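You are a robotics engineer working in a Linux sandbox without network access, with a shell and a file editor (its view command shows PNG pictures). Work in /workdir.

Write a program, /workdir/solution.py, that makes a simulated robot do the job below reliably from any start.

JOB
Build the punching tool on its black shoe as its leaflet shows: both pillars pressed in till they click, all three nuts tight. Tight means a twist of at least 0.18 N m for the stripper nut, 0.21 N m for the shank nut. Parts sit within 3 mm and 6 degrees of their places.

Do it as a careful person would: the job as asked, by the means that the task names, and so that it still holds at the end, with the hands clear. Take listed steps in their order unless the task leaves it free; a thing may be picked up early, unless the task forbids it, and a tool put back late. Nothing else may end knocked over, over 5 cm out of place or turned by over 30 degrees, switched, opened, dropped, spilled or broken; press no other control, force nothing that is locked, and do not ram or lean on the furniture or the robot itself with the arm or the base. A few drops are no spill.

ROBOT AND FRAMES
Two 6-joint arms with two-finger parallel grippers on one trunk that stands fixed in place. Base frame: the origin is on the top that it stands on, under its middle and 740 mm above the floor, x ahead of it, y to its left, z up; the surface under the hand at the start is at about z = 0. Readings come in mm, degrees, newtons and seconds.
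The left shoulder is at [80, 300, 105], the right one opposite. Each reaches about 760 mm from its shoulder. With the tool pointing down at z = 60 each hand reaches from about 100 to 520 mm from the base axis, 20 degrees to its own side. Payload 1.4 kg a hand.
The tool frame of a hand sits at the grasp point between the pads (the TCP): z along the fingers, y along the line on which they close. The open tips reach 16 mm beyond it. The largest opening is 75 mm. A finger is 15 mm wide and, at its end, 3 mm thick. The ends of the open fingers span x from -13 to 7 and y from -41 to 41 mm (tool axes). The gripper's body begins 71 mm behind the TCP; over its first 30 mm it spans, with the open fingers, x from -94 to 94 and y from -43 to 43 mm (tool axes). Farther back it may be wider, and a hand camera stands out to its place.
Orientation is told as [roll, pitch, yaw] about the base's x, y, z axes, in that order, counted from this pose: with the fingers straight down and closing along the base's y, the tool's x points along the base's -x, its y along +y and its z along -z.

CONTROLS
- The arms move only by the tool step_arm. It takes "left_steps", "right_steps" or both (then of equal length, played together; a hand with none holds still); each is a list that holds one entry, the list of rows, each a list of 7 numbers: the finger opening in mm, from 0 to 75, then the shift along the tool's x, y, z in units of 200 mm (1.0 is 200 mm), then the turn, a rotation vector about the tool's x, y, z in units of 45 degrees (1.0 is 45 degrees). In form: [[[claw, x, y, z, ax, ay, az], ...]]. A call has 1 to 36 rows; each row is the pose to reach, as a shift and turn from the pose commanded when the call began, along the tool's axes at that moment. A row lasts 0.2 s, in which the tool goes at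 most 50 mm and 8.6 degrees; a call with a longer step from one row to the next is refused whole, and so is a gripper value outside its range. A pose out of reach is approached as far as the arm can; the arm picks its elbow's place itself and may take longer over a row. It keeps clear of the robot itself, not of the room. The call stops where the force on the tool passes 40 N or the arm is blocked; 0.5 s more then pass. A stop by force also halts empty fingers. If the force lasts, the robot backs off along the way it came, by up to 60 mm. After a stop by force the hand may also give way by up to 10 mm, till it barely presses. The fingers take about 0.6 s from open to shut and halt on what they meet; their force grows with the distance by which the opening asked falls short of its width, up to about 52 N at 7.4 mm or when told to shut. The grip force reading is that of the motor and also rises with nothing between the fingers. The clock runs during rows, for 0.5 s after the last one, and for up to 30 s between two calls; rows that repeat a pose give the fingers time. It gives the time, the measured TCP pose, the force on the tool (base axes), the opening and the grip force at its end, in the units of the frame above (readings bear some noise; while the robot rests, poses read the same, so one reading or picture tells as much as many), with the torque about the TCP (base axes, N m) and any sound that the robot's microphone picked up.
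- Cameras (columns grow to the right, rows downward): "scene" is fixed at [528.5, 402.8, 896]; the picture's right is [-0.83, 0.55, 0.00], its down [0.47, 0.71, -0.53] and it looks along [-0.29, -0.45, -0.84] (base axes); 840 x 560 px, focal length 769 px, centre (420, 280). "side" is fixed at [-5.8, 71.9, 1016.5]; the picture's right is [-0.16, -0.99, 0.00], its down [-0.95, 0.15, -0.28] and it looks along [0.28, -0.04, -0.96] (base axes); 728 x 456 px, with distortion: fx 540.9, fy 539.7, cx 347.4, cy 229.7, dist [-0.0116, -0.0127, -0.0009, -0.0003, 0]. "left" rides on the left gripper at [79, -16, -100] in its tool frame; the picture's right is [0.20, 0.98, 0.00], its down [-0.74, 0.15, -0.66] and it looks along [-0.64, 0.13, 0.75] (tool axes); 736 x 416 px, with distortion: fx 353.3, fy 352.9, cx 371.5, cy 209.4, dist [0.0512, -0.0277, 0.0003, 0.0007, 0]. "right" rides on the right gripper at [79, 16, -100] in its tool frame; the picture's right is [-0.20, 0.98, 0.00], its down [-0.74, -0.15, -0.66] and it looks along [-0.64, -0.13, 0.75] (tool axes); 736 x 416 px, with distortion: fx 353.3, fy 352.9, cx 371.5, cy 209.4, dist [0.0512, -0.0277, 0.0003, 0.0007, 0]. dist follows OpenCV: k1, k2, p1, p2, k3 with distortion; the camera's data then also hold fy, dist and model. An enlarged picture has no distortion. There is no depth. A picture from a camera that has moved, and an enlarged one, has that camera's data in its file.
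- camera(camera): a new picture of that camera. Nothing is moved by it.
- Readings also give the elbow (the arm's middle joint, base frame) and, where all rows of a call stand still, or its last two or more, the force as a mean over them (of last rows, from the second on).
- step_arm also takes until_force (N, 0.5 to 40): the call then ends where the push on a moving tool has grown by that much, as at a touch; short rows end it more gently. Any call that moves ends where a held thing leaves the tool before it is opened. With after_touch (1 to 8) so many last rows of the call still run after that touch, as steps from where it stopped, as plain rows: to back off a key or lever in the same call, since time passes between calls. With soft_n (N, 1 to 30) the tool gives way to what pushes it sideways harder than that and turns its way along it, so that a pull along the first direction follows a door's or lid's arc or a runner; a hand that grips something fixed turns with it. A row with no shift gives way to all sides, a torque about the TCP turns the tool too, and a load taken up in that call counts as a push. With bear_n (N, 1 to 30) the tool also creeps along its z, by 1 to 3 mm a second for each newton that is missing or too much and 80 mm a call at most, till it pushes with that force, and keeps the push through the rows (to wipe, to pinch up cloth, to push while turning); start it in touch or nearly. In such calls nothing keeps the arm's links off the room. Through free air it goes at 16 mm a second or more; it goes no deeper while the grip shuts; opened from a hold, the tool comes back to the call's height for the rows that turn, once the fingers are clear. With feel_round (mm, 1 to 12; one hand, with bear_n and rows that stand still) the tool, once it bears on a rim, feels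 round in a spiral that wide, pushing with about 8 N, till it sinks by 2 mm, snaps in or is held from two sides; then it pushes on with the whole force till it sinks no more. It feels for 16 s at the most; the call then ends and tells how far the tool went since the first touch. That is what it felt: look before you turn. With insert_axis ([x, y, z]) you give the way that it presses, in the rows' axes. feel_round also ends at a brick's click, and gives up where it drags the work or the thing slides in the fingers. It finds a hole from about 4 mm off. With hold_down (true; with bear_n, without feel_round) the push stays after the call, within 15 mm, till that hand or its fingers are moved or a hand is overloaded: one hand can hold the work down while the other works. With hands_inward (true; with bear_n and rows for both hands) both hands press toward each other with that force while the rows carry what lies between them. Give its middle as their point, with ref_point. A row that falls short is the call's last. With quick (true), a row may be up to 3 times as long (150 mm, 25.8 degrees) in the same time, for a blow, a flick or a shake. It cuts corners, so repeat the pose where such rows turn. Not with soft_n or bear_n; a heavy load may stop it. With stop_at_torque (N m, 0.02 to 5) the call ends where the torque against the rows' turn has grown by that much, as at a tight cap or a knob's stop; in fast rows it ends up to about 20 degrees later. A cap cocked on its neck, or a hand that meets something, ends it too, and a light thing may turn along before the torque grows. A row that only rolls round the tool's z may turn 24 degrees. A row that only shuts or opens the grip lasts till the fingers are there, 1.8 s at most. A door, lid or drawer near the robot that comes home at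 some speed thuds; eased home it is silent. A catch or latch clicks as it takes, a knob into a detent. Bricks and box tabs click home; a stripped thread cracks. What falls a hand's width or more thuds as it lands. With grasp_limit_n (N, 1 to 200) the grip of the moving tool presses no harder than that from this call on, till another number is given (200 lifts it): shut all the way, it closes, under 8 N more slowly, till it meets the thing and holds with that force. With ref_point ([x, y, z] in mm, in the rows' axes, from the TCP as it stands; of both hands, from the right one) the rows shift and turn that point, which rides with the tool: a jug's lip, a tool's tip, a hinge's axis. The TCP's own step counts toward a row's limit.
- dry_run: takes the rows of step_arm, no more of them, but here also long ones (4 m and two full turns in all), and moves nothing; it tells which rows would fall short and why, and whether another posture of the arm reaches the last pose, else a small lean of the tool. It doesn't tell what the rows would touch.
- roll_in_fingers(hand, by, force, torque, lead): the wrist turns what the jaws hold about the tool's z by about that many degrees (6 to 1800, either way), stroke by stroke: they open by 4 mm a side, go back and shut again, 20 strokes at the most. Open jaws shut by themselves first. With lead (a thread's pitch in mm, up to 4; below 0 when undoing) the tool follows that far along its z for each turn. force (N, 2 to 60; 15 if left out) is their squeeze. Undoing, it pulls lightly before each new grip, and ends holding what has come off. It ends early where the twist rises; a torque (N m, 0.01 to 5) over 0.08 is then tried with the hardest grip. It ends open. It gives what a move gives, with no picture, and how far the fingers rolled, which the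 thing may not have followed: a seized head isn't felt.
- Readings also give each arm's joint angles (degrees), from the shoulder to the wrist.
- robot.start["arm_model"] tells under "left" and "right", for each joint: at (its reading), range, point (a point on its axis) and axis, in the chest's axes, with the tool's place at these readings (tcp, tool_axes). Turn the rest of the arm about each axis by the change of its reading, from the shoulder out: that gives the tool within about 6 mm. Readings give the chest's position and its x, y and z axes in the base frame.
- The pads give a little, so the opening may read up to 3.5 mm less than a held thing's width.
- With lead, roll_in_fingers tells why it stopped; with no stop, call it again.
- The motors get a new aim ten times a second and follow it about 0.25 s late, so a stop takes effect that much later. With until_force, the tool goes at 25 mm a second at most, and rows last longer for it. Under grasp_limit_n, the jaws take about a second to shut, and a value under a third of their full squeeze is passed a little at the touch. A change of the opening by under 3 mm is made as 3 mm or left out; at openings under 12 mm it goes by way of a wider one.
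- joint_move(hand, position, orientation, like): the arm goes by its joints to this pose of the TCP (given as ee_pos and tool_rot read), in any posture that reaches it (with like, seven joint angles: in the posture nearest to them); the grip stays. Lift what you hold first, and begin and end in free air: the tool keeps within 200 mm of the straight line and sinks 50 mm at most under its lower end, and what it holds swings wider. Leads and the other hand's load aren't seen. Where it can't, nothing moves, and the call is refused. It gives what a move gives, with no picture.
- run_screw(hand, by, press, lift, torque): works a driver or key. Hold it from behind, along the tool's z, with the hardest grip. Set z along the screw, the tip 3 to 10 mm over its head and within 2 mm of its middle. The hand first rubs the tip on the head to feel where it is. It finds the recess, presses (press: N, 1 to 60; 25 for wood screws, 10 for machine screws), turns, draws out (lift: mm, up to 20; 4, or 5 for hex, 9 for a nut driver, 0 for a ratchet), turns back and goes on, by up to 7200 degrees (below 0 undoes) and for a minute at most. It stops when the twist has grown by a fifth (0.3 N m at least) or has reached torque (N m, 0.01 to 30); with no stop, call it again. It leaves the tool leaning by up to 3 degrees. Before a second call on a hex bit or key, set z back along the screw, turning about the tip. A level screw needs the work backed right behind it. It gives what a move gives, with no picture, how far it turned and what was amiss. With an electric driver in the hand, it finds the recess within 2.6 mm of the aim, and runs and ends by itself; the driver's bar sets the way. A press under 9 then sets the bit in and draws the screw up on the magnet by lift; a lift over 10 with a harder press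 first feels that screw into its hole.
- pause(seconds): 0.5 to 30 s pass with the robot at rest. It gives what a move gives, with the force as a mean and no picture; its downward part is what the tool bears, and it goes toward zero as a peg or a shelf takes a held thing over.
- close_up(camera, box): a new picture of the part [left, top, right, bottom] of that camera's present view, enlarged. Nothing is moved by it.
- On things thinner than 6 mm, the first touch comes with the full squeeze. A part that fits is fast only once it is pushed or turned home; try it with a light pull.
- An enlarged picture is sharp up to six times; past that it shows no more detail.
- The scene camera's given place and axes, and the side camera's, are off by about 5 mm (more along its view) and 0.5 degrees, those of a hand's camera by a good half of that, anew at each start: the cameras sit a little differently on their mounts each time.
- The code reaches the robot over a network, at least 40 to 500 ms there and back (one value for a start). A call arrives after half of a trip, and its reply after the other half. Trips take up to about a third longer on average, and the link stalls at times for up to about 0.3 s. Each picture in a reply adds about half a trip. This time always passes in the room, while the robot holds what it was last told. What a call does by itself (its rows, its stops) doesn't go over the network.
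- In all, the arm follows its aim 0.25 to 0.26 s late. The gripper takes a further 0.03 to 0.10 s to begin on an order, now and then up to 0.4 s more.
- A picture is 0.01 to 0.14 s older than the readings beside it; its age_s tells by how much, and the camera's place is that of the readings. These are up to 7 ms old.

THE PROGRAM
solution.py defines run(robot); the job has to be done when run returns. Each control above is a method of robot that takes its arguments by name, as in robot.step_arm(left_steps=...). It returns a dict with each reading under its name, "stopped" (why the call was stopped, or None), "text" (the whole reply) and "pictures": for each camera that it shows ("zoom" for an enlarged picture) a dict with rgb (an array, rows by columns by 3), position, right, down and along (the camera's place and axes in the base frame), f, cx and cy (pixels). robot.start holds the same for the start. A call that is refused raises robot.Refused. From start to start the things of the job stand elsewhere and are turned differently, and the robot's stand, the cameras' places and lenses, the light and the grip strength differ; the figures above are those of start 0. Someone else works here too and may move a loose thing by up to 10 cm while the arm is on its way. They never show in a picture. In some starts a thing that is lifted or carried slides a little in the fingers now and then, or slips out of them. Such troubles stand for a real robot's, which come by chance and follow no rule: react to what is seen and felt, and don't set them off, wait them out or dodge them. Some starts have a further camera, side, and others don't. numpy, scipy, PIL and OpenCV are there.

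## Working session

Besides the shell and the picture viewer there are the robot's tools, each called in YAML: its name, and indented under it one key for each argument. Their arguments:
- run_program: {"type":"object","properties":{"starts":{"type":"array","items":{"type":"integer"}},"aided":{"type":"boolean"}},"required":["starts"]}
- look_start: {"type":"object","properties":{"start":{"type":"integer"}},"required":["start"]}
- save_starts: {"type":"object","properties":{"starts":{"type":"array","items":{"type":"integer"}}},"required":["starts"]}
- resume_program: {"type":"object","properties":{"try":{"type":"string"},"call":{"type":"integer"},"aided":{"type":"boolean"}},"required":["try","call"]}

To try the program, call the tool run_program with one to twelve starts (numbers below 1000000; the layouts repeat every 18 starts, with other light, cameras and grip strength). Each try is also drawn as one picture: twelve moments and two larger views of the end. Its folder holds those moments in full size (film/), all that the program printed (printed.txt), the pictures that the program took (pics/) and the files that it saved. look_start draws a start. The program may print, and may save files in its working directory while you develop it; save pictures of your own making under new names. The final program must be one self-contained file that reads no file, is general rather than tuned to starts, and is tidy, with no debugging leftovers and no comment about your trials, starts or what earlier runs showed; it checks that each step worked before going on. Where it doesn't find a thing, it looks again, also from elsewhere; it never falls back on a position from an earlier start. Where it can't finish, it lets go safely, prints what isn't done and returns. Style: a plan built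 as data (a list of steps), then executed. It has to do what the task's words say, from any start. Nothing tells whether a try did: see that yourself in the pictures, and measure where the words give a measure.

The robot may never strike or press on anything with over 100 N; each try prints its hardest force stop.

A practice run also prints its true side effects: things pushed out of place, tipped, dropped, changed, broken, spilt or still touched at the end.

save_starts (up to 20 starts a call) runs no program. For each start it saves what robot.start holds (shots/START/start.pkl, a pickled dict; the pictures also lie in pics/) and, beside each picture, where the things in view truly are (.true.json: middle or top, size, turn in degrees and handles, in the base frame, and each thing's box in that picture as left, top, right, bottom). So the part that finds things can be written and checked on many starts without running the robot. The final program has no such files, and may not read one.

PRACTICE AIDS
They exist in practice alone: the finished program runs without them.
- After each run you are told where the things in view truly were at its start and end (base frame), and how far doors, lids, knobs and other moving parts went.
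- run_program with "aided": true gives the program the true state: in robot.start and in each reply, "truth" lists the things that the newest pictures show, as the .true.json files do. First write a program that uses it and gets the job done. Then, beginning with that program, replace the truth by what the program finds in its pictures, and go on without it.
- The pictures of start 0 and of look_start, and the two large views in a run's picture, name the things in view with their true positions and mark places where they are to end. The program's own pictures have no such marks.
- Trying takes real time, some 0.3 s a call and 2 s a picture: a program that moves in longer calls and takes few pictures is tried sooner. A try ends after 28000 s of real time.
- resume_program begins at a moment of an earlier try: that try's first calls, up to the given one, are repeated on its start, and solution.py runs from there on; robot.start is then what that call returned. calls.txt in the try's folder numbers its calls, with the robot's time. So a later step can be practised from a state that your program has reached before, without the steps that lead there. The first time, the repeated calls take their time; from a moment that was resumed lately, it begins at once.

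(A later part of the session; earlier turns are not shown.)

```bash
cd /workdir; cat src/j_skills.py src/k_plan.py
```

```text
# ---------------------------------------------------------------- taking parts and setting them down

def best_tool(cell, arm, grasp, thing, pose, rise, carried, inertia=.5):
    """The tool pose and opening for a grasp of a thing at this pose; inertia favours the arm's present posture."""
    options = Options(arm, [grasp], pose, cell.all_but(thing), rise, carried)
    detour = np.nan_to_num(abs(joints_for(arm.base, options.tools[0]) - arm.joints).max(1))
    best = np.argmin(options.cost[0] + inertia * detour)
    if not np.isfinite(options.cost[0, best]):
        raise NoWay(f'the {arm.name} hand has no room to hold the {thing.kind.name}')
    return options.tools[0, best], options.opening[0, best]


def check_hold(arm, view):
    """Measures how the part lies in the fingers: as it was gripped, or else where it has slid to."""
    thing, hold = arm.held, arm.gripped
    middle = hold[:3, :3] @ thing.kind.middle + hold[:3, 3]
    sighting = Sighting(view, thing.kind.shape, (), lambda x: inv(arm.mount) @ about(middle, x) @ hold)
    x, _ = fit([sighting], np.zeros(6), [2, 1, .7, .008, .008, .015], 4)
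    support = sighting.support
    slid, _ = fit([sighting], np.zeros(6), [8, 1, 8, .008, .15, .015], 16, WIDE)
    if sighting.support > support + .15:
        x, support, arm.gripped = slid, sighting.support, about(middle, slid) @ hold
        arm.grasp = copy.copy(arm.grasp)
        arm.grasp.hand = inv(arm.gripped)
    if support < .4:
        raise Trouble(f'the {thing.kind.name} is not seen in the fingers')
    arm.hold = about(middle, x) @ hold
    thing.pose = arm.tool @ arm.hold


def reach_for(cell, arm, thing, grasp):
    """Brings the open fingers round a part and gives the tool's pose, or None if the part was not quite there."""
    cell.park(cell.other(arm))
    tool, opening = best_tool(cell, arm, grasp, thing, levelled(thing), APPROACH, False)
    cell.travel(arm, joints_for(arm.base, backed_off(tool, APPROACH)), opening)
    expected = thing.middle
    if not cell.look_at(arm, thing, 12):
        if not inspect(cell, thing):
            cell.lose(thing)
        return None
    if norm(thing.middle - expected) > 8:
        return None
    fingers = carry(tool, hand_balls(arm.name, round(opening))[:, :3])
    for other in cell.loose() + cell.all_of(RACK):
        if other is not thing and gaps(fingers, 0., [other]).min() < 14:
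            cell.look_at(arm, other, 6, SURE)
    tool, opening = best_tool(cell, arm, grasp, thing, levelled(thing), APPROACH, False, inertia=20)
    tool = thing.pose @ inv(levelled(thing)) @ tool
    way = joints_for(arm.base, np.array([backed_off(tool, rise) for rise in (42, 30, 20, 10, 0)]))
    if not abs(way[0] - arm.joints).max() < 12 * DEG or np.isnan(way).any():
        return None
    arm.follow(way, 10, opening)
    return tool


def take(cell, arm, thing, grasp):
    """Picks a part up. Tells False, with the hand empty, if the grasp has to be planned anew."""
    try:
        tool = reach_for(cell, arm, thing, grasp)
    except NoWay:
        return False
    if tool is None:
        return False
    arm.grip(0, grasp_limit_n=200)
    if abs(arm.width + 1 - grasp.width) > 3.5:
        raise Trouble(f'the fingers missed the {thing.kind.name}')
    thing.pose, thing.propped = tool @ inv(grasp.hand), False
    arm.held, arm.grasp = thing, grasp
    arm.hold = arm.gripped = inv(arm.tool) @ thing.pose
    arm.draw_off(shift(z=APPROACH - 8) @ arm.tool, 15)
    check_hold(arm, cell.snap(arm, thing.corners, 8))
    return True


def lined_up(arm, tool, target):
    """The tool pose near this one that brings the held part onto the target's axis."""
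    part = tool @ arm.hold
    if arm.held.kind.round:
        target = pose_of((swing(part[:3, 2], target[:3, 2]) @ part)[:3, :3], target[:3, 3])
    elif target[:3, 0] @ part[:3, 0] < 0:
        target = target @ turn('z', np.pi)
    return target @ inv(arm.hold)


def sink(arm, force, way, **options):
    """Lets the hand go straight down by up to way mm, pressing with this force."""
    down = (arm.tool[:3, :3].T @ -UP).tolist()
    return arm.play(np.tile(arm.aim, (int(np.clip(5 + way / 2.4, 5, 36)), 1)),
                    bear_n=force, insert_axis=down, **options)


def let_go(arm, rise):
    arm.held = None
    arm.grip(min(arm.width + 10, 75))
    arm.reset_aim()
    arm.draw_off(backed_off(arm.tool, rise), 10)


@replanning
def bring_over(cell, arm, rests):
    """Carries the held part to just above the easiest of these resting poses, and gives that one."""
    thing = arm.held
    rest = min(rests, key=lambda rest: Options(arm, [arm.grasp], rest, cell.all_but(thing), 30, True).best[0])
    tool = lined_up(arm, best_tool(cell, arm, arm.grasp, thing, rest, 30, True)[0], rest)
    cell.travel(arm, joints_for(arm.base, shift(z=30) @ tool))
    with contextlib.suppress(Trouble):
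        check_hold(arm, cell.snap(arm, thing.corners, 8))
    arm.vet(arm.aims_for(arm.line_to(lined_up(arm, tool, rest)), 10))
    arm.slide(shift(z=5) @ lined_up(arm, tool, rest), 10)
    return rest


def set_down(cell, arm, rests):
    """Lays or stands the held part on the table."""
    thing, rest = arm.held, bring_over(cell, arm, rests)
    sink(arm, 3, 6)
    let_go(arm, APPROACH)
    thing.pose = rest
    if not cell.look_at(arm, thing, 12) and not inspect(cell, thing):
        cell.lose(thing)


@replanning
def insert(cell, arm, seat, lead_in):
    """Sets the held part on its seat, which it begins to enter lead_in mm higher."""
    thing, shoe = arm.held, cell.shoe
    tool = best_tool(cell, arm, arm.grasp, thing, shoe.pose @ seat, lead_in + HOVER, True)[0]

    def over(rise):
        return lined_up(arm, tool, shoe.pose @ shift(z=rise) @ seat)

    def height():
        return (inv(shoe.pose @ seat) @ thing.pose)[2, 3]

    cell.travel(arm, joints_for(arm.base, over(lead_in + HOVER)))
    arm.vet(arm.aims_for(arm.line_to(over(-2)), 10))
    for _ in range(3):
        for rise in (HOVER - 6, 3):
            view = cell.snap(arm, np.vstack([shoe.corners, thing.corners]), 6)
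            check_hold(arm, view)
            cell.find_shoe(view)
            arm.slide(over(lead_in + rise), 5)
        for force in (4, 6, 8):
            sink(arm, force, height(), grasp_limit_n=200 if force < 5 else 14)
            if height() < thing.kind.drop + min(4, lead_in / 2):
                let_go(arm, APPROACH)
                thing.seat, thing.pose = seat, shoe.pose @ seat
                return
        arm.reset_aim()
        arm.grip(0, grasp_limit_n=200)
        arm.draw_off(shift(z=lead_in + HOVER - height()) @ arm.tool, 8)
    raise Trouble(f'the {thing.kind.name} does not go onto its seat')


# ---------------------------------------------------------------- pressing and screwing

@replanning
def press_home(cell, pillar):
    """Presses on a pillar's top with the shut fingers till it clicks."""
    pushes = [Grasp(PILLAR, PILLAR.size[2], 0, 0, tilt * DEG) for tilt in (0, -12, 12)]
    for push in pushes:
        push.hand = push.hand @ shift(x=4 * np.sign(push.tilt))
    arm, push = min(itertools.product(cell.arms, pushes), key=lambda pair: 12 * abs(pair[1].tilt) + Options(
        pair[0], pair[1:], pillar.pose, cell.all_but(pillar), HOVER, True).best[0])
    cell.park(cell.other(arm))
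    touch = inv(cell.shoe.pose) @ best_tool(cell, arm, push, pillar, pillar.pose, HOVER, True)[0]
    cell.travel(arm, joints_for(arm.base, shift(z=HOVER) @ cell.shoe.pose @ touch), 0)
    cell.find_shoe(cell.snap(arm, np.vstack([cell.shoe.corners, pillar.corners]), 6))
    arm.vet(arm.aims_for(arm.line_to(shift(z=-8) @ cell.shoe.pose @ touch), 10))
    arm.slide(shift(z=3) @ cell.shoe.pose @ touch, 6)
    arm.heard = ''
    for force in (8, 14, 20, 25, 30, 30):
        sink(arm, force, 6)
        if 'snap' in arm.heard:
            break
    arm.play(joints_for(arm.base, shift(z=np.linspace(4, force, 4)) @ forward(arm.base, arm.aim)))
    arm.reset_aim()
    arm.draw_off(shift(z=HOVER) @ cell.shoe.pose @ touch, 10)
    if 'snap' not in arm.heard:
        raise Trouble('the pillar does not click')


def widest_sweep(cell, nut, opening):
    """The arm and the lean of its hand that turn the nut farthest in one stroke, and the spins, clockwise."""
    spins, ways = np.arange(360, -360, -5) * DEG, []
    for arm, tilt in itertools.product(cell.arms, np.array([0, -10, 10, -20, 20]) * DEG):
        hand = Grasp(nut.kind, nut.kind.knurl + 5, 0, 5, tilt).hand
        tools = nut.pose @ turn('z', spins) @ hand
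        q = joints_for(arm.base, np.array([shift(z=-8) @ tools, shift(z=4) @ tools, shift(z=HOVER) @ tools]))
        free = (arm.spare(q) > [[2 * DEG], [2 * DEG], [0]]).all(0)
        if free.any():
            centres, radii = body_balls(arm, q[1, free], opening)
            free[free] = gaps(centres, radii, cell.all_but(nut)).min(1) > 2
        runs = np.split(np.arange(len(spins)), np.flatnonzero(np.diff(free)) + 1)
        ways += [(np.ptp(spins[run]) - 3 * abs(tilt), arm, hand, spins[run])
                 for run in runs if free[run[0]] and len(run) > 12]
    if not ways:
        raise NoWay(f'no hand can turn the {nut.kind.name}')
    return max(ways, key=lambda way: way[0])[1:]


class Screwing:
    """A hand that turns a nut about the nut's own axis, stroke by stroke."""

    def __init__(self, cell, nut, seat, pitch):
        self.cell, self.nut, self.seat, self.pitch = cell, nut, seat, pitch
        self.wide = nut.kind.size[0] + 16
        self.arm, self.hand, self.spins = widest_sweep(cell, nut, self.wide)

    def tools(self, spins, drop=0.):
        return (self.cell.shoe.pose @ self.nut.seat @ shift(z=-np.linspace(0, drop, len(spins)))
                @ turn('z', spins) @ self.hand)

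    def go_in(self):
        cell, arm = self.cell, self.arm
        cell.park(cell.other(arm))
        cell.travel(arm, joints_for(arm.base, shift(z=HOVER) @ self.tools(self.spins)[0]), self.wide)
        cell.find_shoe(cell.snap(arm, np.vstack([cell.shoe.corners, self.nut.corners]), 6))
        sweep = self.tools(self.spins)
        arm.vet(arm.aims_for(joints_for(arm.base, np.vstack([sweep, shift(z=-7) @ sweep[::-1]])), 20), self.wide)
        arm.slide(sweep[0], 8)

    def shut(self, force):
        self.arm.grip(0, grasp_limit_n=force)
        if abs(self.arm.width + 2 - self.nut.kind.size[0]) > 3.5:
            raise Trouble(f'the fingers missed the {self.nut.kind.name}')

    def go_back(self):
        arm = self.arm
        arm.grip(self.wide)
        path = joints_for(arm.base, self.tools(self.spins))
        arm.play(arm.aims_for(path[np.argmin(abs(path - arm.joints).max(1))::-1], 20, 22 * DEG), quick=True)

    def run(self):
        """One quick stroke with a light grip. Tells whether the nut held against it."""
        arm, nut = self.arm, self.nut
        self.shut(25)
        drop = min(self.pitch * np.ptp(self.spins) / (2 * np.pi), nut.seat[2, 3] - self.seat[2, 3])
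        aims = arm.aims_for(joints_for(arm.base, self.tools(self.spins, drop)), 40, 16 * DEG)
        held = 'torque' in (arm.play(aims, stop_at_torque=.15, quick=True)['stopped'] or '')
        nut.seat = shift(z=-drop * (not held)) @ nut.seat
        self.go_back()
        return held

    def wring(self, torque):
        """Turns in small steps with the full grip. Tells whether the twist passed the torque by a margin."""
        arm, twists = self.arm, [0.]
        self.shut(200)
        for tool in self.tools(self.spins[0] - np.arange(1, 20) * 3 * DEG):
            aim = arm.aims_for([joints_for(arm.base, tool)], 40)[-1]
            twists.append(arm.play([aim, aim])[arm.name + '_ft_torque'][2])
            if min(twists[-2:]) > torque + .14:
                break
        self.go_back()
        return np.minimum(twists[1:], twists[:-1]).max() > torque + .09


@replanning
def screw_down(cell, nut, seat, pitch, torque):
    """Runs a nut down its thread to this seat and tightens it by the torque."""
    hand = Screwing(cell, nut, seat, pitch)
    hand.go_in()
    turns = (nut.seat[2, 3] - seat[2, 3]) / pitch + 3
    tight = any(hand.run() and hand.wring(torque) for _ in range(int(turns * 2 * np.pi / np.ptp(hand.spins)) + 1))
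    hand.arm.draw_off(shift(z=HOVER + 5) @ hand.arm.tool, 10)
    if not tight:
        raise Trouble(f'the {nut.kind.name} does not get tight')
    nut.seat, nut.pose = seat, cell.shoe.pose @ seat


# ---------------------------------------------------------------- the steps of the job

def mount(cell, kind, seats, lead_in):
    """Brings a loose part of this kind to a seat that is still free; it begins to enter lead_in mm above it."""
    taken = [thing.seat[:2, 3] for thing in cell.fitted() if thing.kind is kind]
    seats = [seat for seat in seats if not any(np.allclose(seat[:2, 3], place) for place in taken)]
    for _ in range(14):
        find_parts(cell)
        leg = next_leg(cell, [thing for thing in cell.loose() if thing.kind is kind], seats, lead_in)
        arm, thing = leg.arm, leg.thing
        if not take(cell, arm, thing, leg.grasp):
            continue
        if leg.end.seat is None:
            set_down(cell, arm, [leg.end.pose])
            continue
        insert(cell, arm, leg.end.seat, lead_in)
        look = functools.partial(cell.check_seat, thing=thing, lead_in=lead_in, doubts=[])
        if not look(arm) and not inspect(cell, thing, look, tries=3):
            cell.lose(thing)
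        elif thing.seat is not None:
            return
    raise Trouble(f'the {kind.name} does not get to its seat')


def not_yet_fast(cell, kind):
    return next(thing for thing in cell.fitted() if thing.kind is kind and not thing.fast)


def tighten(cell, kind, height, pitch, torque):
    nut = not_yet_fast(cell, kind)
    screw_down(cell, nut, shift(*nut.seat[:2, 3], height), pitch, torque)
    nut.fast = True


def click_in(cell, height):
    pillar = not_yet_fast(cell, PILLAR)
    press_home(cell, pillar)
    pillar.seat, pillar.fast = shift(*pillar.seat[:2, 3], height), True
    pillar.pose = cell.shoe.pose @ pillar.seat


def clear_hands(cell):
    for arm in cell.arms:
        cell.park(arm)


def recover(cell):
    """Gets both hands free and empty after a step has gone wrong."""
    for arm in cell.arms:
        arm.reset_aim()
        if arm.held and arm.width < arm.grasp.width - 7:
            cell.lose(arm.held)
            arm.held = None
        if not arm.held and 3 < arm.width < 65 and arm.opening < 3:
            arm.grip(arm.width + 10)
        cell.retreat(arm)
        if arm.held:
            set_down(cell, arm, free_rests(cell, arm.held))
    clear_hands(cell)
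    if cell.shoe_in_doubt:
        find_shoe_again(cell)


Step = collections.namedtuple('Step', 'what action arguments', defaults=[()])
STUDS = [shift(0, sign * STUD_Y, 50) for sign in (-1, 1)]
BORES = [shift(sign * BORE_X, 0, 6) for sign in (-1, 1)]
COLLARS = [shift(sign * BORE_X, 0, 24) for sign in (-1, 1)]

PLAN = [
    Step('find the shoe', get_bearings),
    Step('find the parts', find_parts),
    Step('set the die into the shoe', mount, (DIE, [shift(z=10)], 10)),
    Step('lay the stripper bar on the studs', mount, (BAR, [shift(z=34) @ turn('z', np.pi / 2)], 21)),
    Step('put on the first stripper nut', mount, (NUT, STUDS, 5)),
    Step('tighten the first stripper nut', tighten, (NUT, 44, 1., .18)),
    Step('put on the second stripper nut', mount, (NUT, STUDS, 5)),
    Step('tighten the second stripper nut', tighten, (NUT, 44, 1., .18)),
    Step('stand the first pillar in its bore', mount, (PILLAR, BORES, 14)),
    Step('press the first pillar till it clicks', click_in, (5,)),
    Step('stand the second pillar in its bore', mount, (PILLAR, BORES, 14)),
    Step('press the second pillar till it clicks', click_in, (5,)),
    Step('slip the first spring over its pillar', mount, (SPRING, COLLARS, 80)),
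    Step('slip the second spring over its pillar', mount, (SPRING, COLLARS, 80)),
    Step('slide the punch plate onto the pillars', mount, (PLATE, [shift(z=68)], 36)),
    Step('drop the punch through the plate', mount, (PUNCH, [shift(z=39)], 55)),
    Step('put on the shank nut', mount, (SHANK, [shift(z=91)], 13)),
    Step('tighten the shank nut', tighten, (SHANK, 85, 1.5, .21)),
    Step('take the hands clear', clear_hands),
]
ATTEMPTS = 5


def carry_out(cell, step):
    """Tries a step, and again after putting right what went wrong. Tells whether it got done."""
    for attempt in range(ATTEMPTS):
        try:
            if attempt:
                recover(cell)
            step.action(cell, *step.arguments)
            return True
        except (Trouble, cell.robot.Refused) as trouble:
            print(f'{step.what}: {trouble}')
    return False


def run(robot):
    cell = Cell(robot)
    for done, step in enumerate(PLAN):
        if not carry_out(cell, step):
            with contextlib.suppress(Trouble, robot.Refused):
                recover(cell)
            print('Not done:', '; '.join(step.what for step in PLAN[done:]))
            return
    print('The punching tool is built.')
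```

```bash
cd /workdir; cat src/g_cell.py src/gs_survey.py
```

```text
# ---------------------------------------------------------------- the work place: moving and looking

SEEN, SURE = .42, .54  # the share of its edges that a picture has to bear out for a known thing, and for a new one
PARKED = {'left': np.array([20, -45, 115, 70, 0, 0]) * DEG, 'right': np.array([-20, -45, 115, 70, 0, 0]) * DEG}


def about(point, step):
    """A step of six numbers along the base's axes, turning about a point."""
    return shift(*point) @ nudge(step) @ shift(*-point)


def backed_off(tool, rise):
    """Where the hand waits before it goes in to a grasp: above it, and back along its fingers."""
    return shift(z=.4 * rise) @ tool @ shift(z=-.6 * rise)


def on_table(stance, x, y, yaw):
    return shift(x, y) @ turn('z', yaw) @ stance


def levelled(thing):
    """The pose nearest to the thing's own in which it rests on the table."""
    if thing.propped:
        return thing.pose
    stance = min(thing.kind.stances, key=lambda stance: abs(stance[2, 2] - thing.pose[2, 2]))
    heading = thing.pose[:3, 0 if abs(stance[2, 2]) > .9 else 2]
    pose = on_table(stance, 0, 0, np.arctan2(heading[1], heading[0]))
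    return shift(*(thing.middle - Thing(thing.kind, pose).middle)[:2]) @ pose


def ways_to_rest(thing, sway):
    """Poses that a thing may truly be in, turned by up to sway, each with the point that it is propped about.

    A part on its side may lie end for end, and a long one may have one end propped up on a neighbour.
    """
    kind, pose = thing.kind, levelled(Thing(thing.kind, thing.pose))
    middle = Thing(kind, pose).middle
    steps = int(sway * kind.size.max() / 5) * (not (thing.upright and kind.round))
    yaws = np.linspace(-sway, sway, 2 * steps + 1) * (steps > 0)
    if thing.upright:
        pose = levelled(thing)
        return [(about(middle, [0, 0, 0, 0, 0, yaw]) @ pose, thing.middle if thing.propped else None) for yaw in yaws]
    ways = []
    for yaw in np.r_[yaws, yaws + np.pi]:
        flat = about(middle, [0, 0, 0, 0, 0, yaw]) @ pose
        ways.append((flat, None))
        for sign in (-1, 1) if kind.size[2] > 60 else ():
            end = middle + sign * flat[:3, 2] * kind.size[2] / 2
            ways.append((about(end, np.r_[0, 0, 0, .22 * sign * np.cross(UP, flat[:3, 2])]) @ flat, end))
    return ways


class Cell:
    """The robot and what is known of the things round it."""

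    def __init__(self, robot):
        self.robot, self.rng = robot, np.random.default_rng(0)
        self.arms = [Arm(robot, name) for name in SHOULDERS]
        self.cameras = [FixedCamera(robot, name) for name in ('side', 'scene') if name in robot.start['pictures']]
        self.anchor = None  # the shoe's place, as a mean over many views
        self.things = [Thing(POLE, np.eye(4))] + [Thing(FOOT, shift(*at[:2])) for at in SHOULDERS.values()]
        self.shoe_in_doubt = False
        self.last_seen = None  # where the part that has gone missing was
        self.fences = {SIDE_FENCE: shift(y=-490), BACKDROP: shift(x=400), UNSEEN: np.eye(4)}  # the arms keep out

    def all_of(self, kind):
        return [thing for thing in self.things if thing.kind is kind]

    def fitted(self):
        return [thing for thing in self.things if thing.seat is not None]

    def loose(self):
        return [thing for thing in self.things if thing.kind.grips and thing.seat is None]

    def all_but(self, thing):
        fences = [Thing(kind, pose) for kind, pose in self.fences.items()]
        return [other for other in self.things if other is not thing] + fences

    def lose(self, thing):
        """Forgets a part that is not where it was thought to be, so that it is looked for."""
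        self.things.remove(thing)
        self.last_seen = thing.middle

    @property
    def shoe(self):
        return self.all_of(SHOE)[0]

    def other(self, arm):
        return self.arms[arm is self.arms[0]]

    def move_thing(self, thing, pose):
        """Sets a thing's pose; what is fitted on the shoe goes along with it."""
        thing.pose = pose
        for part in self.fitted() if thing.kind is SHOE else ():
            part.pose = pose @ part.seat

    # ------------------------------------------------------------ moving

    def room(self, arm, opening):
        """Gives a function that tells for joint angles how far the arm is from everything, its ends too."""
        things = self.all_but(arm.held)
        load = arm.held and (arm.held.kind, arm.hold)
        other = self.other(arm)
        far, far_radii = body_balls(other, other.joints, 75)
        far, far_radii = far[far_radii > 12], far_radii[far_radii > 12]

        def room(q):
            centres, radii = body_balls(arm, q, opening, load)
            gap = np.minimum(gaps(centres, radii, things), centres[..., 2] - radii).min(-1)
            big = radii > 8
            apart = norm(centres[..., big, None, :] - far, axis=-1) - radii[big, None] - far_radii
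            return np.min([gap, apart.min((-1, -2)) - 15, 3 * arm.spare(q) / DEG], 0)
        return room

    def travel(self, arm, goal, opening=None):
        """Takes the arm through free air to these joint angles."""
        opening = arm.opening if opening is None else opening
        room = self.room(arm, arm.width if arm.held else max(opening, arm.width))
        for _ in range(8):
            if not arm.spare(goal) > 0:
                break
            with contextlib.suppress(Barred):
                return arm.follow(find_way(arm, goal, room, self.rng), 30. if arm.held else 42., opening)
        raise Barred(f'the {arm.name} arm cannot get to where it is needed')

    def retreat(self, arm):
        """Draws the hand straight out from between things."""
        for _ in range(5):
            if self.room(arm, arm.width)(arm.joints[None])[0] < 10 and arm.tool[2, 3] < 200:
                arm.draw_off(shift(z=20) @ arm.tool if arm.held else backed_off(arm.tool, 25), 10)

    def park(self, arm):
        if abs(arm.joints - PARKED[arm.name]).max() > 5 * DEG:
            arm.barred = arm.barred[norm(arm.barred - PARKED[arm.name], axis=1) > 8 * DEG]
            self.travel(arm, PARKED[arm.name])

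    # ------------------------------------------------------------ looking

    def snap(self, camera, points=None, margin=0.):
        """A close-up of the points, or the whole view, from an arm's camera or from a fixed one."""
        box = [0, 0, *camera.lens.size.tolist()]
        if points is not None:
            box = camera.lens.box_round(carry(inv(camera.eye), points), margin)
        view = View(self.robot.close_up(camera=camera.name, box=box)['pictures']['zoom'])
        camera.locate(view)
        view.screens = [screen for arm in self.arms for screen in arm.screens(view.pose)]
        return view

    def screens(self, view, thing):
        """The other things that may hide a part of this one."""
        eye, back = view.pose[:3, 3], inv(view.pose)
        way = unit(thing.middle - eye)
        return [(other.kind.shape, back @ other.pose, .5) for other in self.things if other is not thing
                and norm(np.cross(other.middle - eye, way)) < (norm(other.kind.size) + norm(thing.kind.size)) / 2]

    def match(self, views, thing, spread, search, pose=None, pivot=None):
        """Fits a thing (the shoe with all that is on it) to the views: its pose, covariance and support."""
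        pose = thing.pose if pose is None else pose
        pivot, sightings = Thing(thing.kind, pose).middle if pivot is None else pivot, []
        group = [(thing, pose)] + [(part, pose @ part.seat) for part in self.fitted() if thing.kind is SHOE]
        for view, (part, at) in itertools.product(views, group):
            sightings.append(Sighting(view, part.kind.shape, self.screens(view, part),
                                      lambda x, at=at, back=inv(view.pose): back @ about(pivot, x) @ at))
        reaches = NARROW if max(search, spread[2]) < 7 else WIDE if search else (16., 12., 9., *WIDE)
        x, covariance = fit(sightings, np.zeros(6), spread, search, reaches)
        support = sum(s.support * s.count for s in sightings) / max(sum(s.count for s in sightings), 30)
        return about(pivot, x) @ pose, covariance, support

    def settle(self, view, thing, doubt):
        """Fits a resting thing, known within doubt mm, from its few likeliest poses: support, pose and propped."""
        back, screens, starts, fits = inv(view.pose), self.screens(view, thing), [], []
        steps = np.arange(-doubt, doubt + .1, 1.5)
        slides = np.stack(np.meshgrid(steps, steps, 0.), -1).reshape(-1, 3)
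        scale = max(2, round(1.3 * view.f / norm(thing.middle - view.pose[:3, 3])))
        for pose, pivot in ways_to_rest(thing, doubt / 50):
            _, points, normals = view.outline(thing.kind.shape, back @ pose, screens)
            pixels = view.project(points[::2] + (slides @ back[:3, :3].T)[:, None])
            scores = view.edge_score(pixels, normals[::2], scale).sum(1) / (len(points) + 40)
            starts += [(scores[k], slides[k], pose, pivot) for k in np.argsort(-scores)[:3]]
        starts.sort(key=lambda start: -start[0])
        level = [start for start in starts if start[3] is None]
        for _, slide, pose, pivot in level[:5] + [start for start in starts if start[3] is not None][:4]:
            propped = pivot is not None
            spread = [3, 3, 4 if propped and thing.upright else .8, *[.07 if propped else .012] * 2, .05]
            pose, _, support = self.match([view], thing, spread, 0, shift(*slide) @ pose,
                                          pivot + slide if propped else None)
            raised = Thing(thing.kind, pose).middle[2] - Thing(thing.kind, levelled(Thing(thing.kind, pose))).middle[2]
            fits.append((support - .08 * propped, pose, propped and raised > 4))
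        return max(fits, key=lambda fit: fit[0])

    def look_at(self, arm, thing, doubt, enough=SEEN):
        """Measures anew where a thing rests, which is known within doubt mm. Tells whether it is there."""
        support, pose, propped = self.settle(self.snap(arm, thing.corners, doubt + 4), thing, doubt)
        if support > enough:
            thing.propped = propped
            self.move_thing(thing, pose)
        return support > enough

    def find_shoe(self, view):
        """Measures the shoe as this hand sees it now; the arm's errors make that differ a little from its anchor."""
        self.move_thing(self.shoe, self.anchor)
        pose, covariance, support = self.match([view], self.shoe, [2, 2, 1, .005, .005, .01], 6)
        if support < SEEN:
            self.shoe_in_doubt = True
            raise Trouble('the shoe is not where it was')
        self.move_thing(self.shoe, pose)
        if np.trace(covariance[:3, :3]) < .2:
            self.anchor = self.anchor @ nudge(step_of(inv(self.anchor) @ pose) * [.3, .3, 0, 0, 0, .3])

    def check_seat(self, arm, thing, lead_in, doubts):
        """Tells whether it is now sure that a part is on its seat, or stuck above it and so loose again.

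        One view may mistake the height, so doubts collects how high it seemed to be stuck, and seen from where.
        """
        view = self.snap(arm, np.vstack([self.shoe.corners, thing.corners]), 6)
        self.find_shoe(view)
        fits = [self.match([view], thing, [.7, .7, 2, .015, .015, .015], 0, shift(z=rise) @ thing.pose)
                for rise in range(0, lead_in + 6, 4)]
        rises = [pose[2, 3] - thing.pose[2, 3] for pose, _, _ in fits]
        best = np.argmax([support - .15 * (rise > 3.5) for (_, _, support), rise in zip(fits, rises)])
        pose, _, support = fits[best]
        if support < SEEN or rises[best] < 3.5:
            return support > SEEN
        sight = thing.middle - view.pose[:3, 3]
        if any(abs(rise - rises[best]) < 5 and angle_between(sight, other) > 20 * DEG for rise, other in doubts):
            thing.pose, thing.seat, thing.propped = pose, None, True
        doubts.append((rises[best], sight))
        return thing.seat is None

    def lookouts(self, arm, suits):
        """Joint angles, well clear of everything, at which the pose of the hand's camera suits."""
        q = self.rng.uniform(JOINT_LOW + 7 * DEG, JOINT_HIGH - 7 * DEG, (60000, 6)) * [.4, 1, 1, 1, .7, 1]
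        q[:, 0] += -25 * DEG if arm.name == 'left' else 25 * DEG
        tools = forward(arm.base, q)
        keep = (tools[:, 2, 3] > 100) & (tools[:, 2, 2] < -.2) & (joint_room(q) > 6 * DEG)
        q = q[keep][suits(tools[keep] @ arm.mount)][:500]
        return q[self.room(arm, arm.width)(q) > 22] if len(q) else q

    def viewpoints(self, arm, thing, near, far):
        """Joint angles at which the hand's camera has a thing in plain view, from near to far mm away."""
        def suits(cameras):
            sight = thing.middle - cameras[:, :3, 3]
            ahead = np.einsum('nij,ni->nj', cameras[:, :3, :3], unit(sight))
            return ((near < norm(sight, axis=1)) & (norm(sight, axis=1) < far) & (unit(sight)[:, 2] < -.6)
                    & (ahead[:, 2] > .85) & (abs(ahead[:, 1] + .27) < .12))
        return self.lookouts(arm, suits)

    # ------------------------------------------------------------ calibrating

    def calibrate_mount(self, arm):
        """Finds where the hand's camera truly sits, from the outlines of the fingers."""
        view = self.snap(arm)
        view.screens = []
        fingers = copy.copy(hand_shape(arm.width))
        fingers.hulls = []
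        sighting = Sighting(view, fingers, (), lambda x: inv(arm.given_mount @ nudge(x)))
        x, _ = fit([sighting], np.zeros(6), [3, 3, 3, .005, .005, .005], search=9)
        arm.mount = arm.given_mount @ nudge(x)
        return sighting.support

    def calibrate(self, arm, records, count=7):
        """Looks at the shoe from several sides and works out the errors of the arm's readings."""
        choices = self.viewpoints(arm, self.shoe, 190, 310)
        choices = choices[np.argsort(forward(arm.base, choices)[:, 2, 2])[:max(2 * count, len(choices) * 2 // 3)]]
        taken = [choices[np.argmin(norm(choices - arm.joints, axis=1))]]
        while len(taken) < count:
            taken.append(choices[np.argmax(norm((choices[:, None] - taken) * [2, 1, 1, 1.5, 1.5, .7], axis=2).min(1))])
        known = len(records)
        while taken:
            try:
                self.travel(arm, taken.pop(int(np.argmin(abs(np.array(taken) - arm.joints).max(1)))))
            except NoWay:
                continue
            doubt = 40. if len(records) - known < 2 else 18.
            view = self.snap(arm, self.shoe.corners, doubt)
            pose, covariance, support = self.match([view], self.shoe, [doubt] * 3 + [.06] * 3, doubt)
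            if support > .5:
                frame = inv(view.pose) @ shift(*Thing(SHOE, pose).middle)
                records.append((arm, arm.motors + arm.slack, inv(view.pose) @ pose, frame, covariance))
                self.solve_errors(records)
        if len(records) - known < count - 2:
            raise Trouble(f'the {arm.name} hand does not see the shoe')

    def solve_errors(self, records):
        """The errors of both arms and the shoe's place that explain the recorded sightings best."""
        def misses(x):
            shoe = on_table(SHOE.standing, *x[30:])
            out = [(x[:30] - np.tile(ERROR_USUAL, 2)) / np.tile(ERROR_SPREAD, 2), (x[30:] - start[30:]) / [15, 15, .1]]
            for arm, motors, seen, frame, covariance in records:
                errors = x[:15] if arm is self.arms[0] else x[15:30]
                camera = forward(arm.base_for(errors), motors + arm.error(motors, errors)) @ arm.mount
                miss = step_of(inv(frame) @ inv(camera) @ shoe @ inv(seen) @ frame)
                out.append(np.linalg.solve(np.linalg.cholesky(covariance + np.diag([.3, .3, .3, 8e-6, 8e-6, 8e-6])), miss))
            return np.concatenate(out)

        pose = self.shoe.pose
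        start = np.r_[self.arms[0].errors, self.arms[1].errors, pose[:2, 3], np.arctan2(pose[1, 0], pose[0, 0])]
        x = least_squares(misses, start, loss='soft_l1', f_scale=2., x_scale='jac', max_nfev=12).x
        self.arms[0].errors, self.arms[1].errors = x[:15], x[15:30]
        self.anchor = on_table(SHOE.standing, *x[30:])
        self.move_thing(self.shoe, self.anchor)
        for foot, arm in zip(self.all_of(FOOT), self.arms):
            foot.pose = shift(*arm.base[:2, 3])
        return misses(x)


# ---------------------------------------------------------------- finding the things

ZONE = (-50, 560, -530, 330)  # where parts may lie: from x, to x, from y, to y
STOCK = {PLATE: 1, RACK: 1, PUNCH: 1, BAR: 1, NUT: 2, SPRING: 2, SHANK: 1, PILLAR: 2, DIE: 1}  # plainest first


def zone_grid(pitch):
    x, y = np.mgrid[ZONE[0]:ZONE[1]:pitch, ZONE[2]:ZONE[3]:pitch].reshape(2, -1)
    return np.c_[x, y, 0 * x]


def plain_view(cell, arm, q, spots):
    """Which spots the hand's camera sees from near enough and from well above, at these joint angles."""
    camera = forward(arm.base, q) @ arm.mount
    screens = [(thing.kind.shape, inv(camera) @ thing.pose, 10.) for thing in cell.things if thing.kind.size[2] > 90]
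    sight = camera[:3, 3] - spots
    near = (norm(sight, axis=1) < 500) & (unit(sight)[:, 2] > .6)
    screens.append((hand_shape(round(arm.width)), inv(arm.mount), 6.))
    near[near] = arm.lens.shows(carry(inv(camera), spots[near]), screens, border=45)
    return near


def scan(cell, middle=(0, 0), reach=np.inf):
    """Views from a tour on which the hands' cameras get to see the table round a middle."""
    spots, views = zone_grid(28.) + 10 * UP, []
    spots = spots[(norm(spots[:, :2] - middle, axis=1) < reach) & (gaps(spots, 0., cell.things) > 0)]
    for arm in cell.arms:
        own = spots[(spots[:, 1] > -30) == (arm.name == 'left')]

        def suits(cameras):
            eyes, sights = cameras[:, :3, 3], cameras[:, :3, :3] @ unit(np.array([0, -.25, 1]))
            aims = eyes - sights * eyes[:, 2:] / sights[:, 2:].clip(None, -.1)
            return (eyes[:, 2] > 220) & (eyes[:, 2] < 420) & (sights[:, 2] < -.75) & (KDTree(own).query(aims)[0] < 60)

        if len(own) > 2:
            cell.park(cell.other(arm))
            stops = cell.lookouts(arm, suits)
            seen = np.array([plain_view(cell, arm, q, own) for q in stops]).reshape(len(stops), len(own))
            while seen.sum(1).max(initial=0) > 2:
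                best = np.argmax(seen.sum(1) / (3 + abs(stops - arm.joints).max(1)))
                with contextlib.suppress(NoWay):
                    cell.travel(arm, stops[best])
                    views.append(cell.snap(arm))
                    seen &= ~seen[best]
                seen[best] = False
    return views


def open_table(view, things):
    """A chart, in cells of 5 pixels, of where the view shows the table free of the robot and these things."""
    rows, columns = np.mgrid[2:view.size[1]:5, 2:view.size[0]:5]
    rays = np.c_[(np.c_[columns.ravel(), rows.ravel()] - view.centre) / view.f, np.ones(rows.size)]
    points = rays * ((2 - view.pose[2, 3]) / np.minimum(rays @ view.pose[2, :3], -.2))[:, None]
    screens = [(thing.kind.shape, inv(view.pose) @ thing.pose, 2.) for thing in things]
    return np.pad(view.shows(points, screens, 0).reshape(rows.shape), 1)


def guesses(view, kind, stance, known):
    """(score, pose) for places, clear of the known things, at which the view may show a thing of this kind."""
    back, grain = inv(view.pose), max(2., norm(kind.size) / 60)
    places, middle = zone_grid(1.25 * grain), Thing(kind, stance).middle
    ahead = carry(back, places + middle)
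    keep = view.shows(ahead, border=0, whole=True) & (ahead[:, 2] < grain * view.f)
    if not keep.any():
        return []
    zoom = view.f / np.median(ahead[keep, 2])
    scale, coloured = max(1, round(grain * zoom)), view.has_colour(kind.colour, zoom)
    share = cv2.blur(coloured, (1 + int(kind.size.min() * zoom),) * 2)
    keep &= share[cells_of(view.project(ahead), 1, share)] > .25
    if not keep.any():
        return []
    free = open_table(view, known)
    places = places[keep & free[cells_of(view.project(ahead), 5, free)]]
    sweep = (-.3, .3) if kind is LEAFLET else (0, 2 * np.pi if stance is kind.lying else 1e-3 if kind.round else np.pi)
    tiles, found = places // (60 * grain), []
    for tile, yaw in itertools.product(np.unique(tiles, axis=0), np.arange(*sweep, 4 * grain / kind.size.max())):
        group = places[(tiles == tile).all(1)]
        centre = group.mean(0)
        _, points, normals = view.outline(kind.shape, back @ on_table(stance, *centre[:2], yaw), whole=True)
        if len(points) < 8:
            continue
        thin = 1 + len(points) // 70
        pixels = view.project(points[::thin] + ((group - centre) @ back[:3, :3].T)[:, None])
        shown = free[cells_of(pixels, 5, free)]
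        inner = coloured[cells_of(.6 * pixels + .4 * pixels.mean(1, keepdims=True), 1, coloured)]
        edges = view.edge_score(pixels, normals[::thin], scale)
        score = (edges * shown).sum(1) * (inner * shown).sum(1) / (.25 + .75 * shown).sum(1) ** 2
        found.append((score.max(), on_table(stance, *group[score.argmax(), :2], yaw)))
    return found


def best_guess(views, kind, stances, known, refused=()):
    """The thing of this kind that the views most likely show, apart from the known and the refused ones."""
    found = [guess for view in views for stance in stances for guess in guesses(view, kind, stance, known)]
    for score, pose in sorted(found, key=lambda guess: -guess[0]):
        thing = Thing(kind, pose)
        core = carry(pose, (kind.shape.corners + 2 * kind.middle) / 3)
        if score > (.28 if kind is SHOE else .15) and gaps(core, 0., known).min() > 0 and not any(
                other.kind is kind and norm(other.middle - thing.middle) < 12 for other in refused):
            return thing


def inspect(cell, thing, look=None, tries=2):
    """Takes a close look at a thing, if need be again from another side. Tells whether it is truly there."""
    for arm in sorted(cell.arms, key=lambda arm: norm(thing.middle - arm.base[:3, 3])):
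        cell.park(cell.other(arm))
        stops = cell.viewpoints(arm, thing, 150, 330)
        eyes = (forward(arm.base, stops) @ arm.mount)[:, :3, 3]
        points = carry(thing.pose, (thing.kind.shape.corners + thing.kind.middle) / 2)
        cost = abs(stops - arm.joints).max(1, initial=0) + norm(eyes - thing.middle, axis=1) / 80
        for other in cell.things:
            if other is not thing and norm(other.middle - thing.middle) < 200:
                own = carry(inv(other.pose), points)
                cost += [4 * other.kind.shape.hides(eye, own).mean() for eye in carry(inv(other.pose), eyes)]
        while tries and np.isfinite(cost).any():
            best = np.argmin(cost)
            with contextlib.suppress(NoWay):
                cell.travel(arm, stops[best])
                if look(arm) if look else cell.look_at(arm, thing, 16, SURE):
                    return True
                tries -= 1
            cost[norm(eyes - eyes[best], axis=1) < 90] = np.inf
        if not tries:
            break
    return False


def missing(cell):
    return [kind for kind, count in STOCK.items() for _ in range(count - len(cell.all_of(kind)))]


def pick_out(cell, views, upset):
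    """Guesses where the missing things are, also upset ones, and keeps those that a close look bears out."""
    refused = []
    for _ in range(3):
        new = []
        for kind in missing(cell):
            if kind is PUNCH and cell.all_of(RACK) and not any(other.kind is PUNCH for other in refused):
                thing = Thing(PUNCH, cell.all_of(RACK)[0].pose @ PUNCH.standing)
            else:
                known = cell.things + [Thing(WALL, cell.fences[WALL])]
                thing = best_guess(views, kind, kind.stances if upset else [kind.usual], known, refused)
            if thing:
                new.append(thing)
                cell.things.append(thing)
        for thing in sorted(new, key=lambda thing: thing.middle[1]):
            if not inspect(cell, thing):
                cell.things.remove(thing)
                refused.append(thing)


def find_parts(cell):
    """Looks for whatever is missing: near where it was last seen, then all over the table."""
    first = cell.last_seen is None
    for attempt in range(3):
        if missing(cell):
            cell.fences[UNSEEN] = np.eye(4)
            views = scan(cell) if first or attempt else scan(cell, cell.last_seen[:2], 150)
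            if first:
                place_fixtures(cell, views)
            pick_out(cell, views, upset=attempt or not first)
    cell.fences.pop(UNSEEN, None)
    if missing(cell):
        raise Trouble(f'the {missing(cell)[0].name} is not found')
    edge = min(thing.middle[1] for thing in cell.things) - 150
    cell.fences[SIDE_FENCE] = shift(y=min(cell.fences[SIDE_FENCE][1, 3], edge))


def place_fixtures(cell, views):
    """Measures the camera pole, the leaflet and the one of the next work place, as the hands see them."""
    for thing in cell.all_of(LEAFLET)[:1] + cell.all_of(POLE):
        thing.pose = cell.match(views, thing, [12, 12, 7, 1e-3, 1e-3, .02], 0)[0]
        thing.pose = levelled(thing)
    x, y = cell.all_of(LEAFLET)[0].pose[:2, 3]
    cell.fences[WALL], fits = shift(x + LEAFLET.size[0]), []
    for view, along in itertools.product(views, range(470, 780, 30)) if BACKDROP in cell.fences else ():
        trial = Thing(LEAFLET, shift(x + 10, y + along))
        pose, covariance, support = cell.match([view], trial, [30, 30, 1, 1e-3, 1e-3, .02], 30)
        if support > SURE and covariance[1, 1] < 4:
            fits.append(((support - .4) * len(view.outline(LEAFLET.shape, inv(view.pose) @ pose)[0]), pose))
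    if fits:
        cell.things.append(Thing(LEAFLET, levelled(Thing(LEAFLET, max(fits, key=lambda fit: fit[0])[1]))))
        del cell.fences[BACKDROP]


def find_landmark(cell, kind, known):
    """Looks for a large thing with the fixed cameras, and else with the hands'."""
    for look in (lambda: [cell.snap(camera) for camera in cell.cameras], lambda: scan(cell)):
        thing = best_guess(look(), kind, kind.stances, known)
        if thing:
            return thing
    raise Trouble(f'the {kind.name} is not found')


def find_shoe_again(cell):
    """Looks for a shoe that is no longer where it was."""
    shoe = cell.shoe
    if not inspect(cell, shoe):
        found = find_landmark(cell, SHOE, [thing for thing in cell.all_but(shoe) if thing.seat is None
                                           and thing.kind not in cell.fences]).pose
        cell.move_thing(shoe, found if found[:3, 0] @ shoe.pose[:3, 0] > 0 else found @ turn('z', np.pi))
        if not inspect(cell, shoe):
            raise Trouble('the shoe is not found')
    cell.anchor, cell.shoe_in_doubt = levelled(shoe), False


def get_bearings(cell):
    """Finds the leaflet and the shoe, and learns on the shoe by how much the arms' readings are off."""
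    cell.things = [thing for thing in cell.things if thing.kind in (POLE, FOOT)]
    for arm in cell.arms:
        cell.calibrate_mount(arm)
        cell.park(arm)
    for kind in (LEAFLET, SHOE):
        cell.things.append(find_landmark(cell, kind, cell.things))
    x = cell.all_of(LEAFLET)[0].pose[0, 3] - 15
    cell.fences.update({BACKDROP: shift(x), WALL: shift(x + LEAFLET.size[0])})
    records = []
    for arm in cell.arms:
        cell.calibrate(arm, records)
        cell.park(arm)
```

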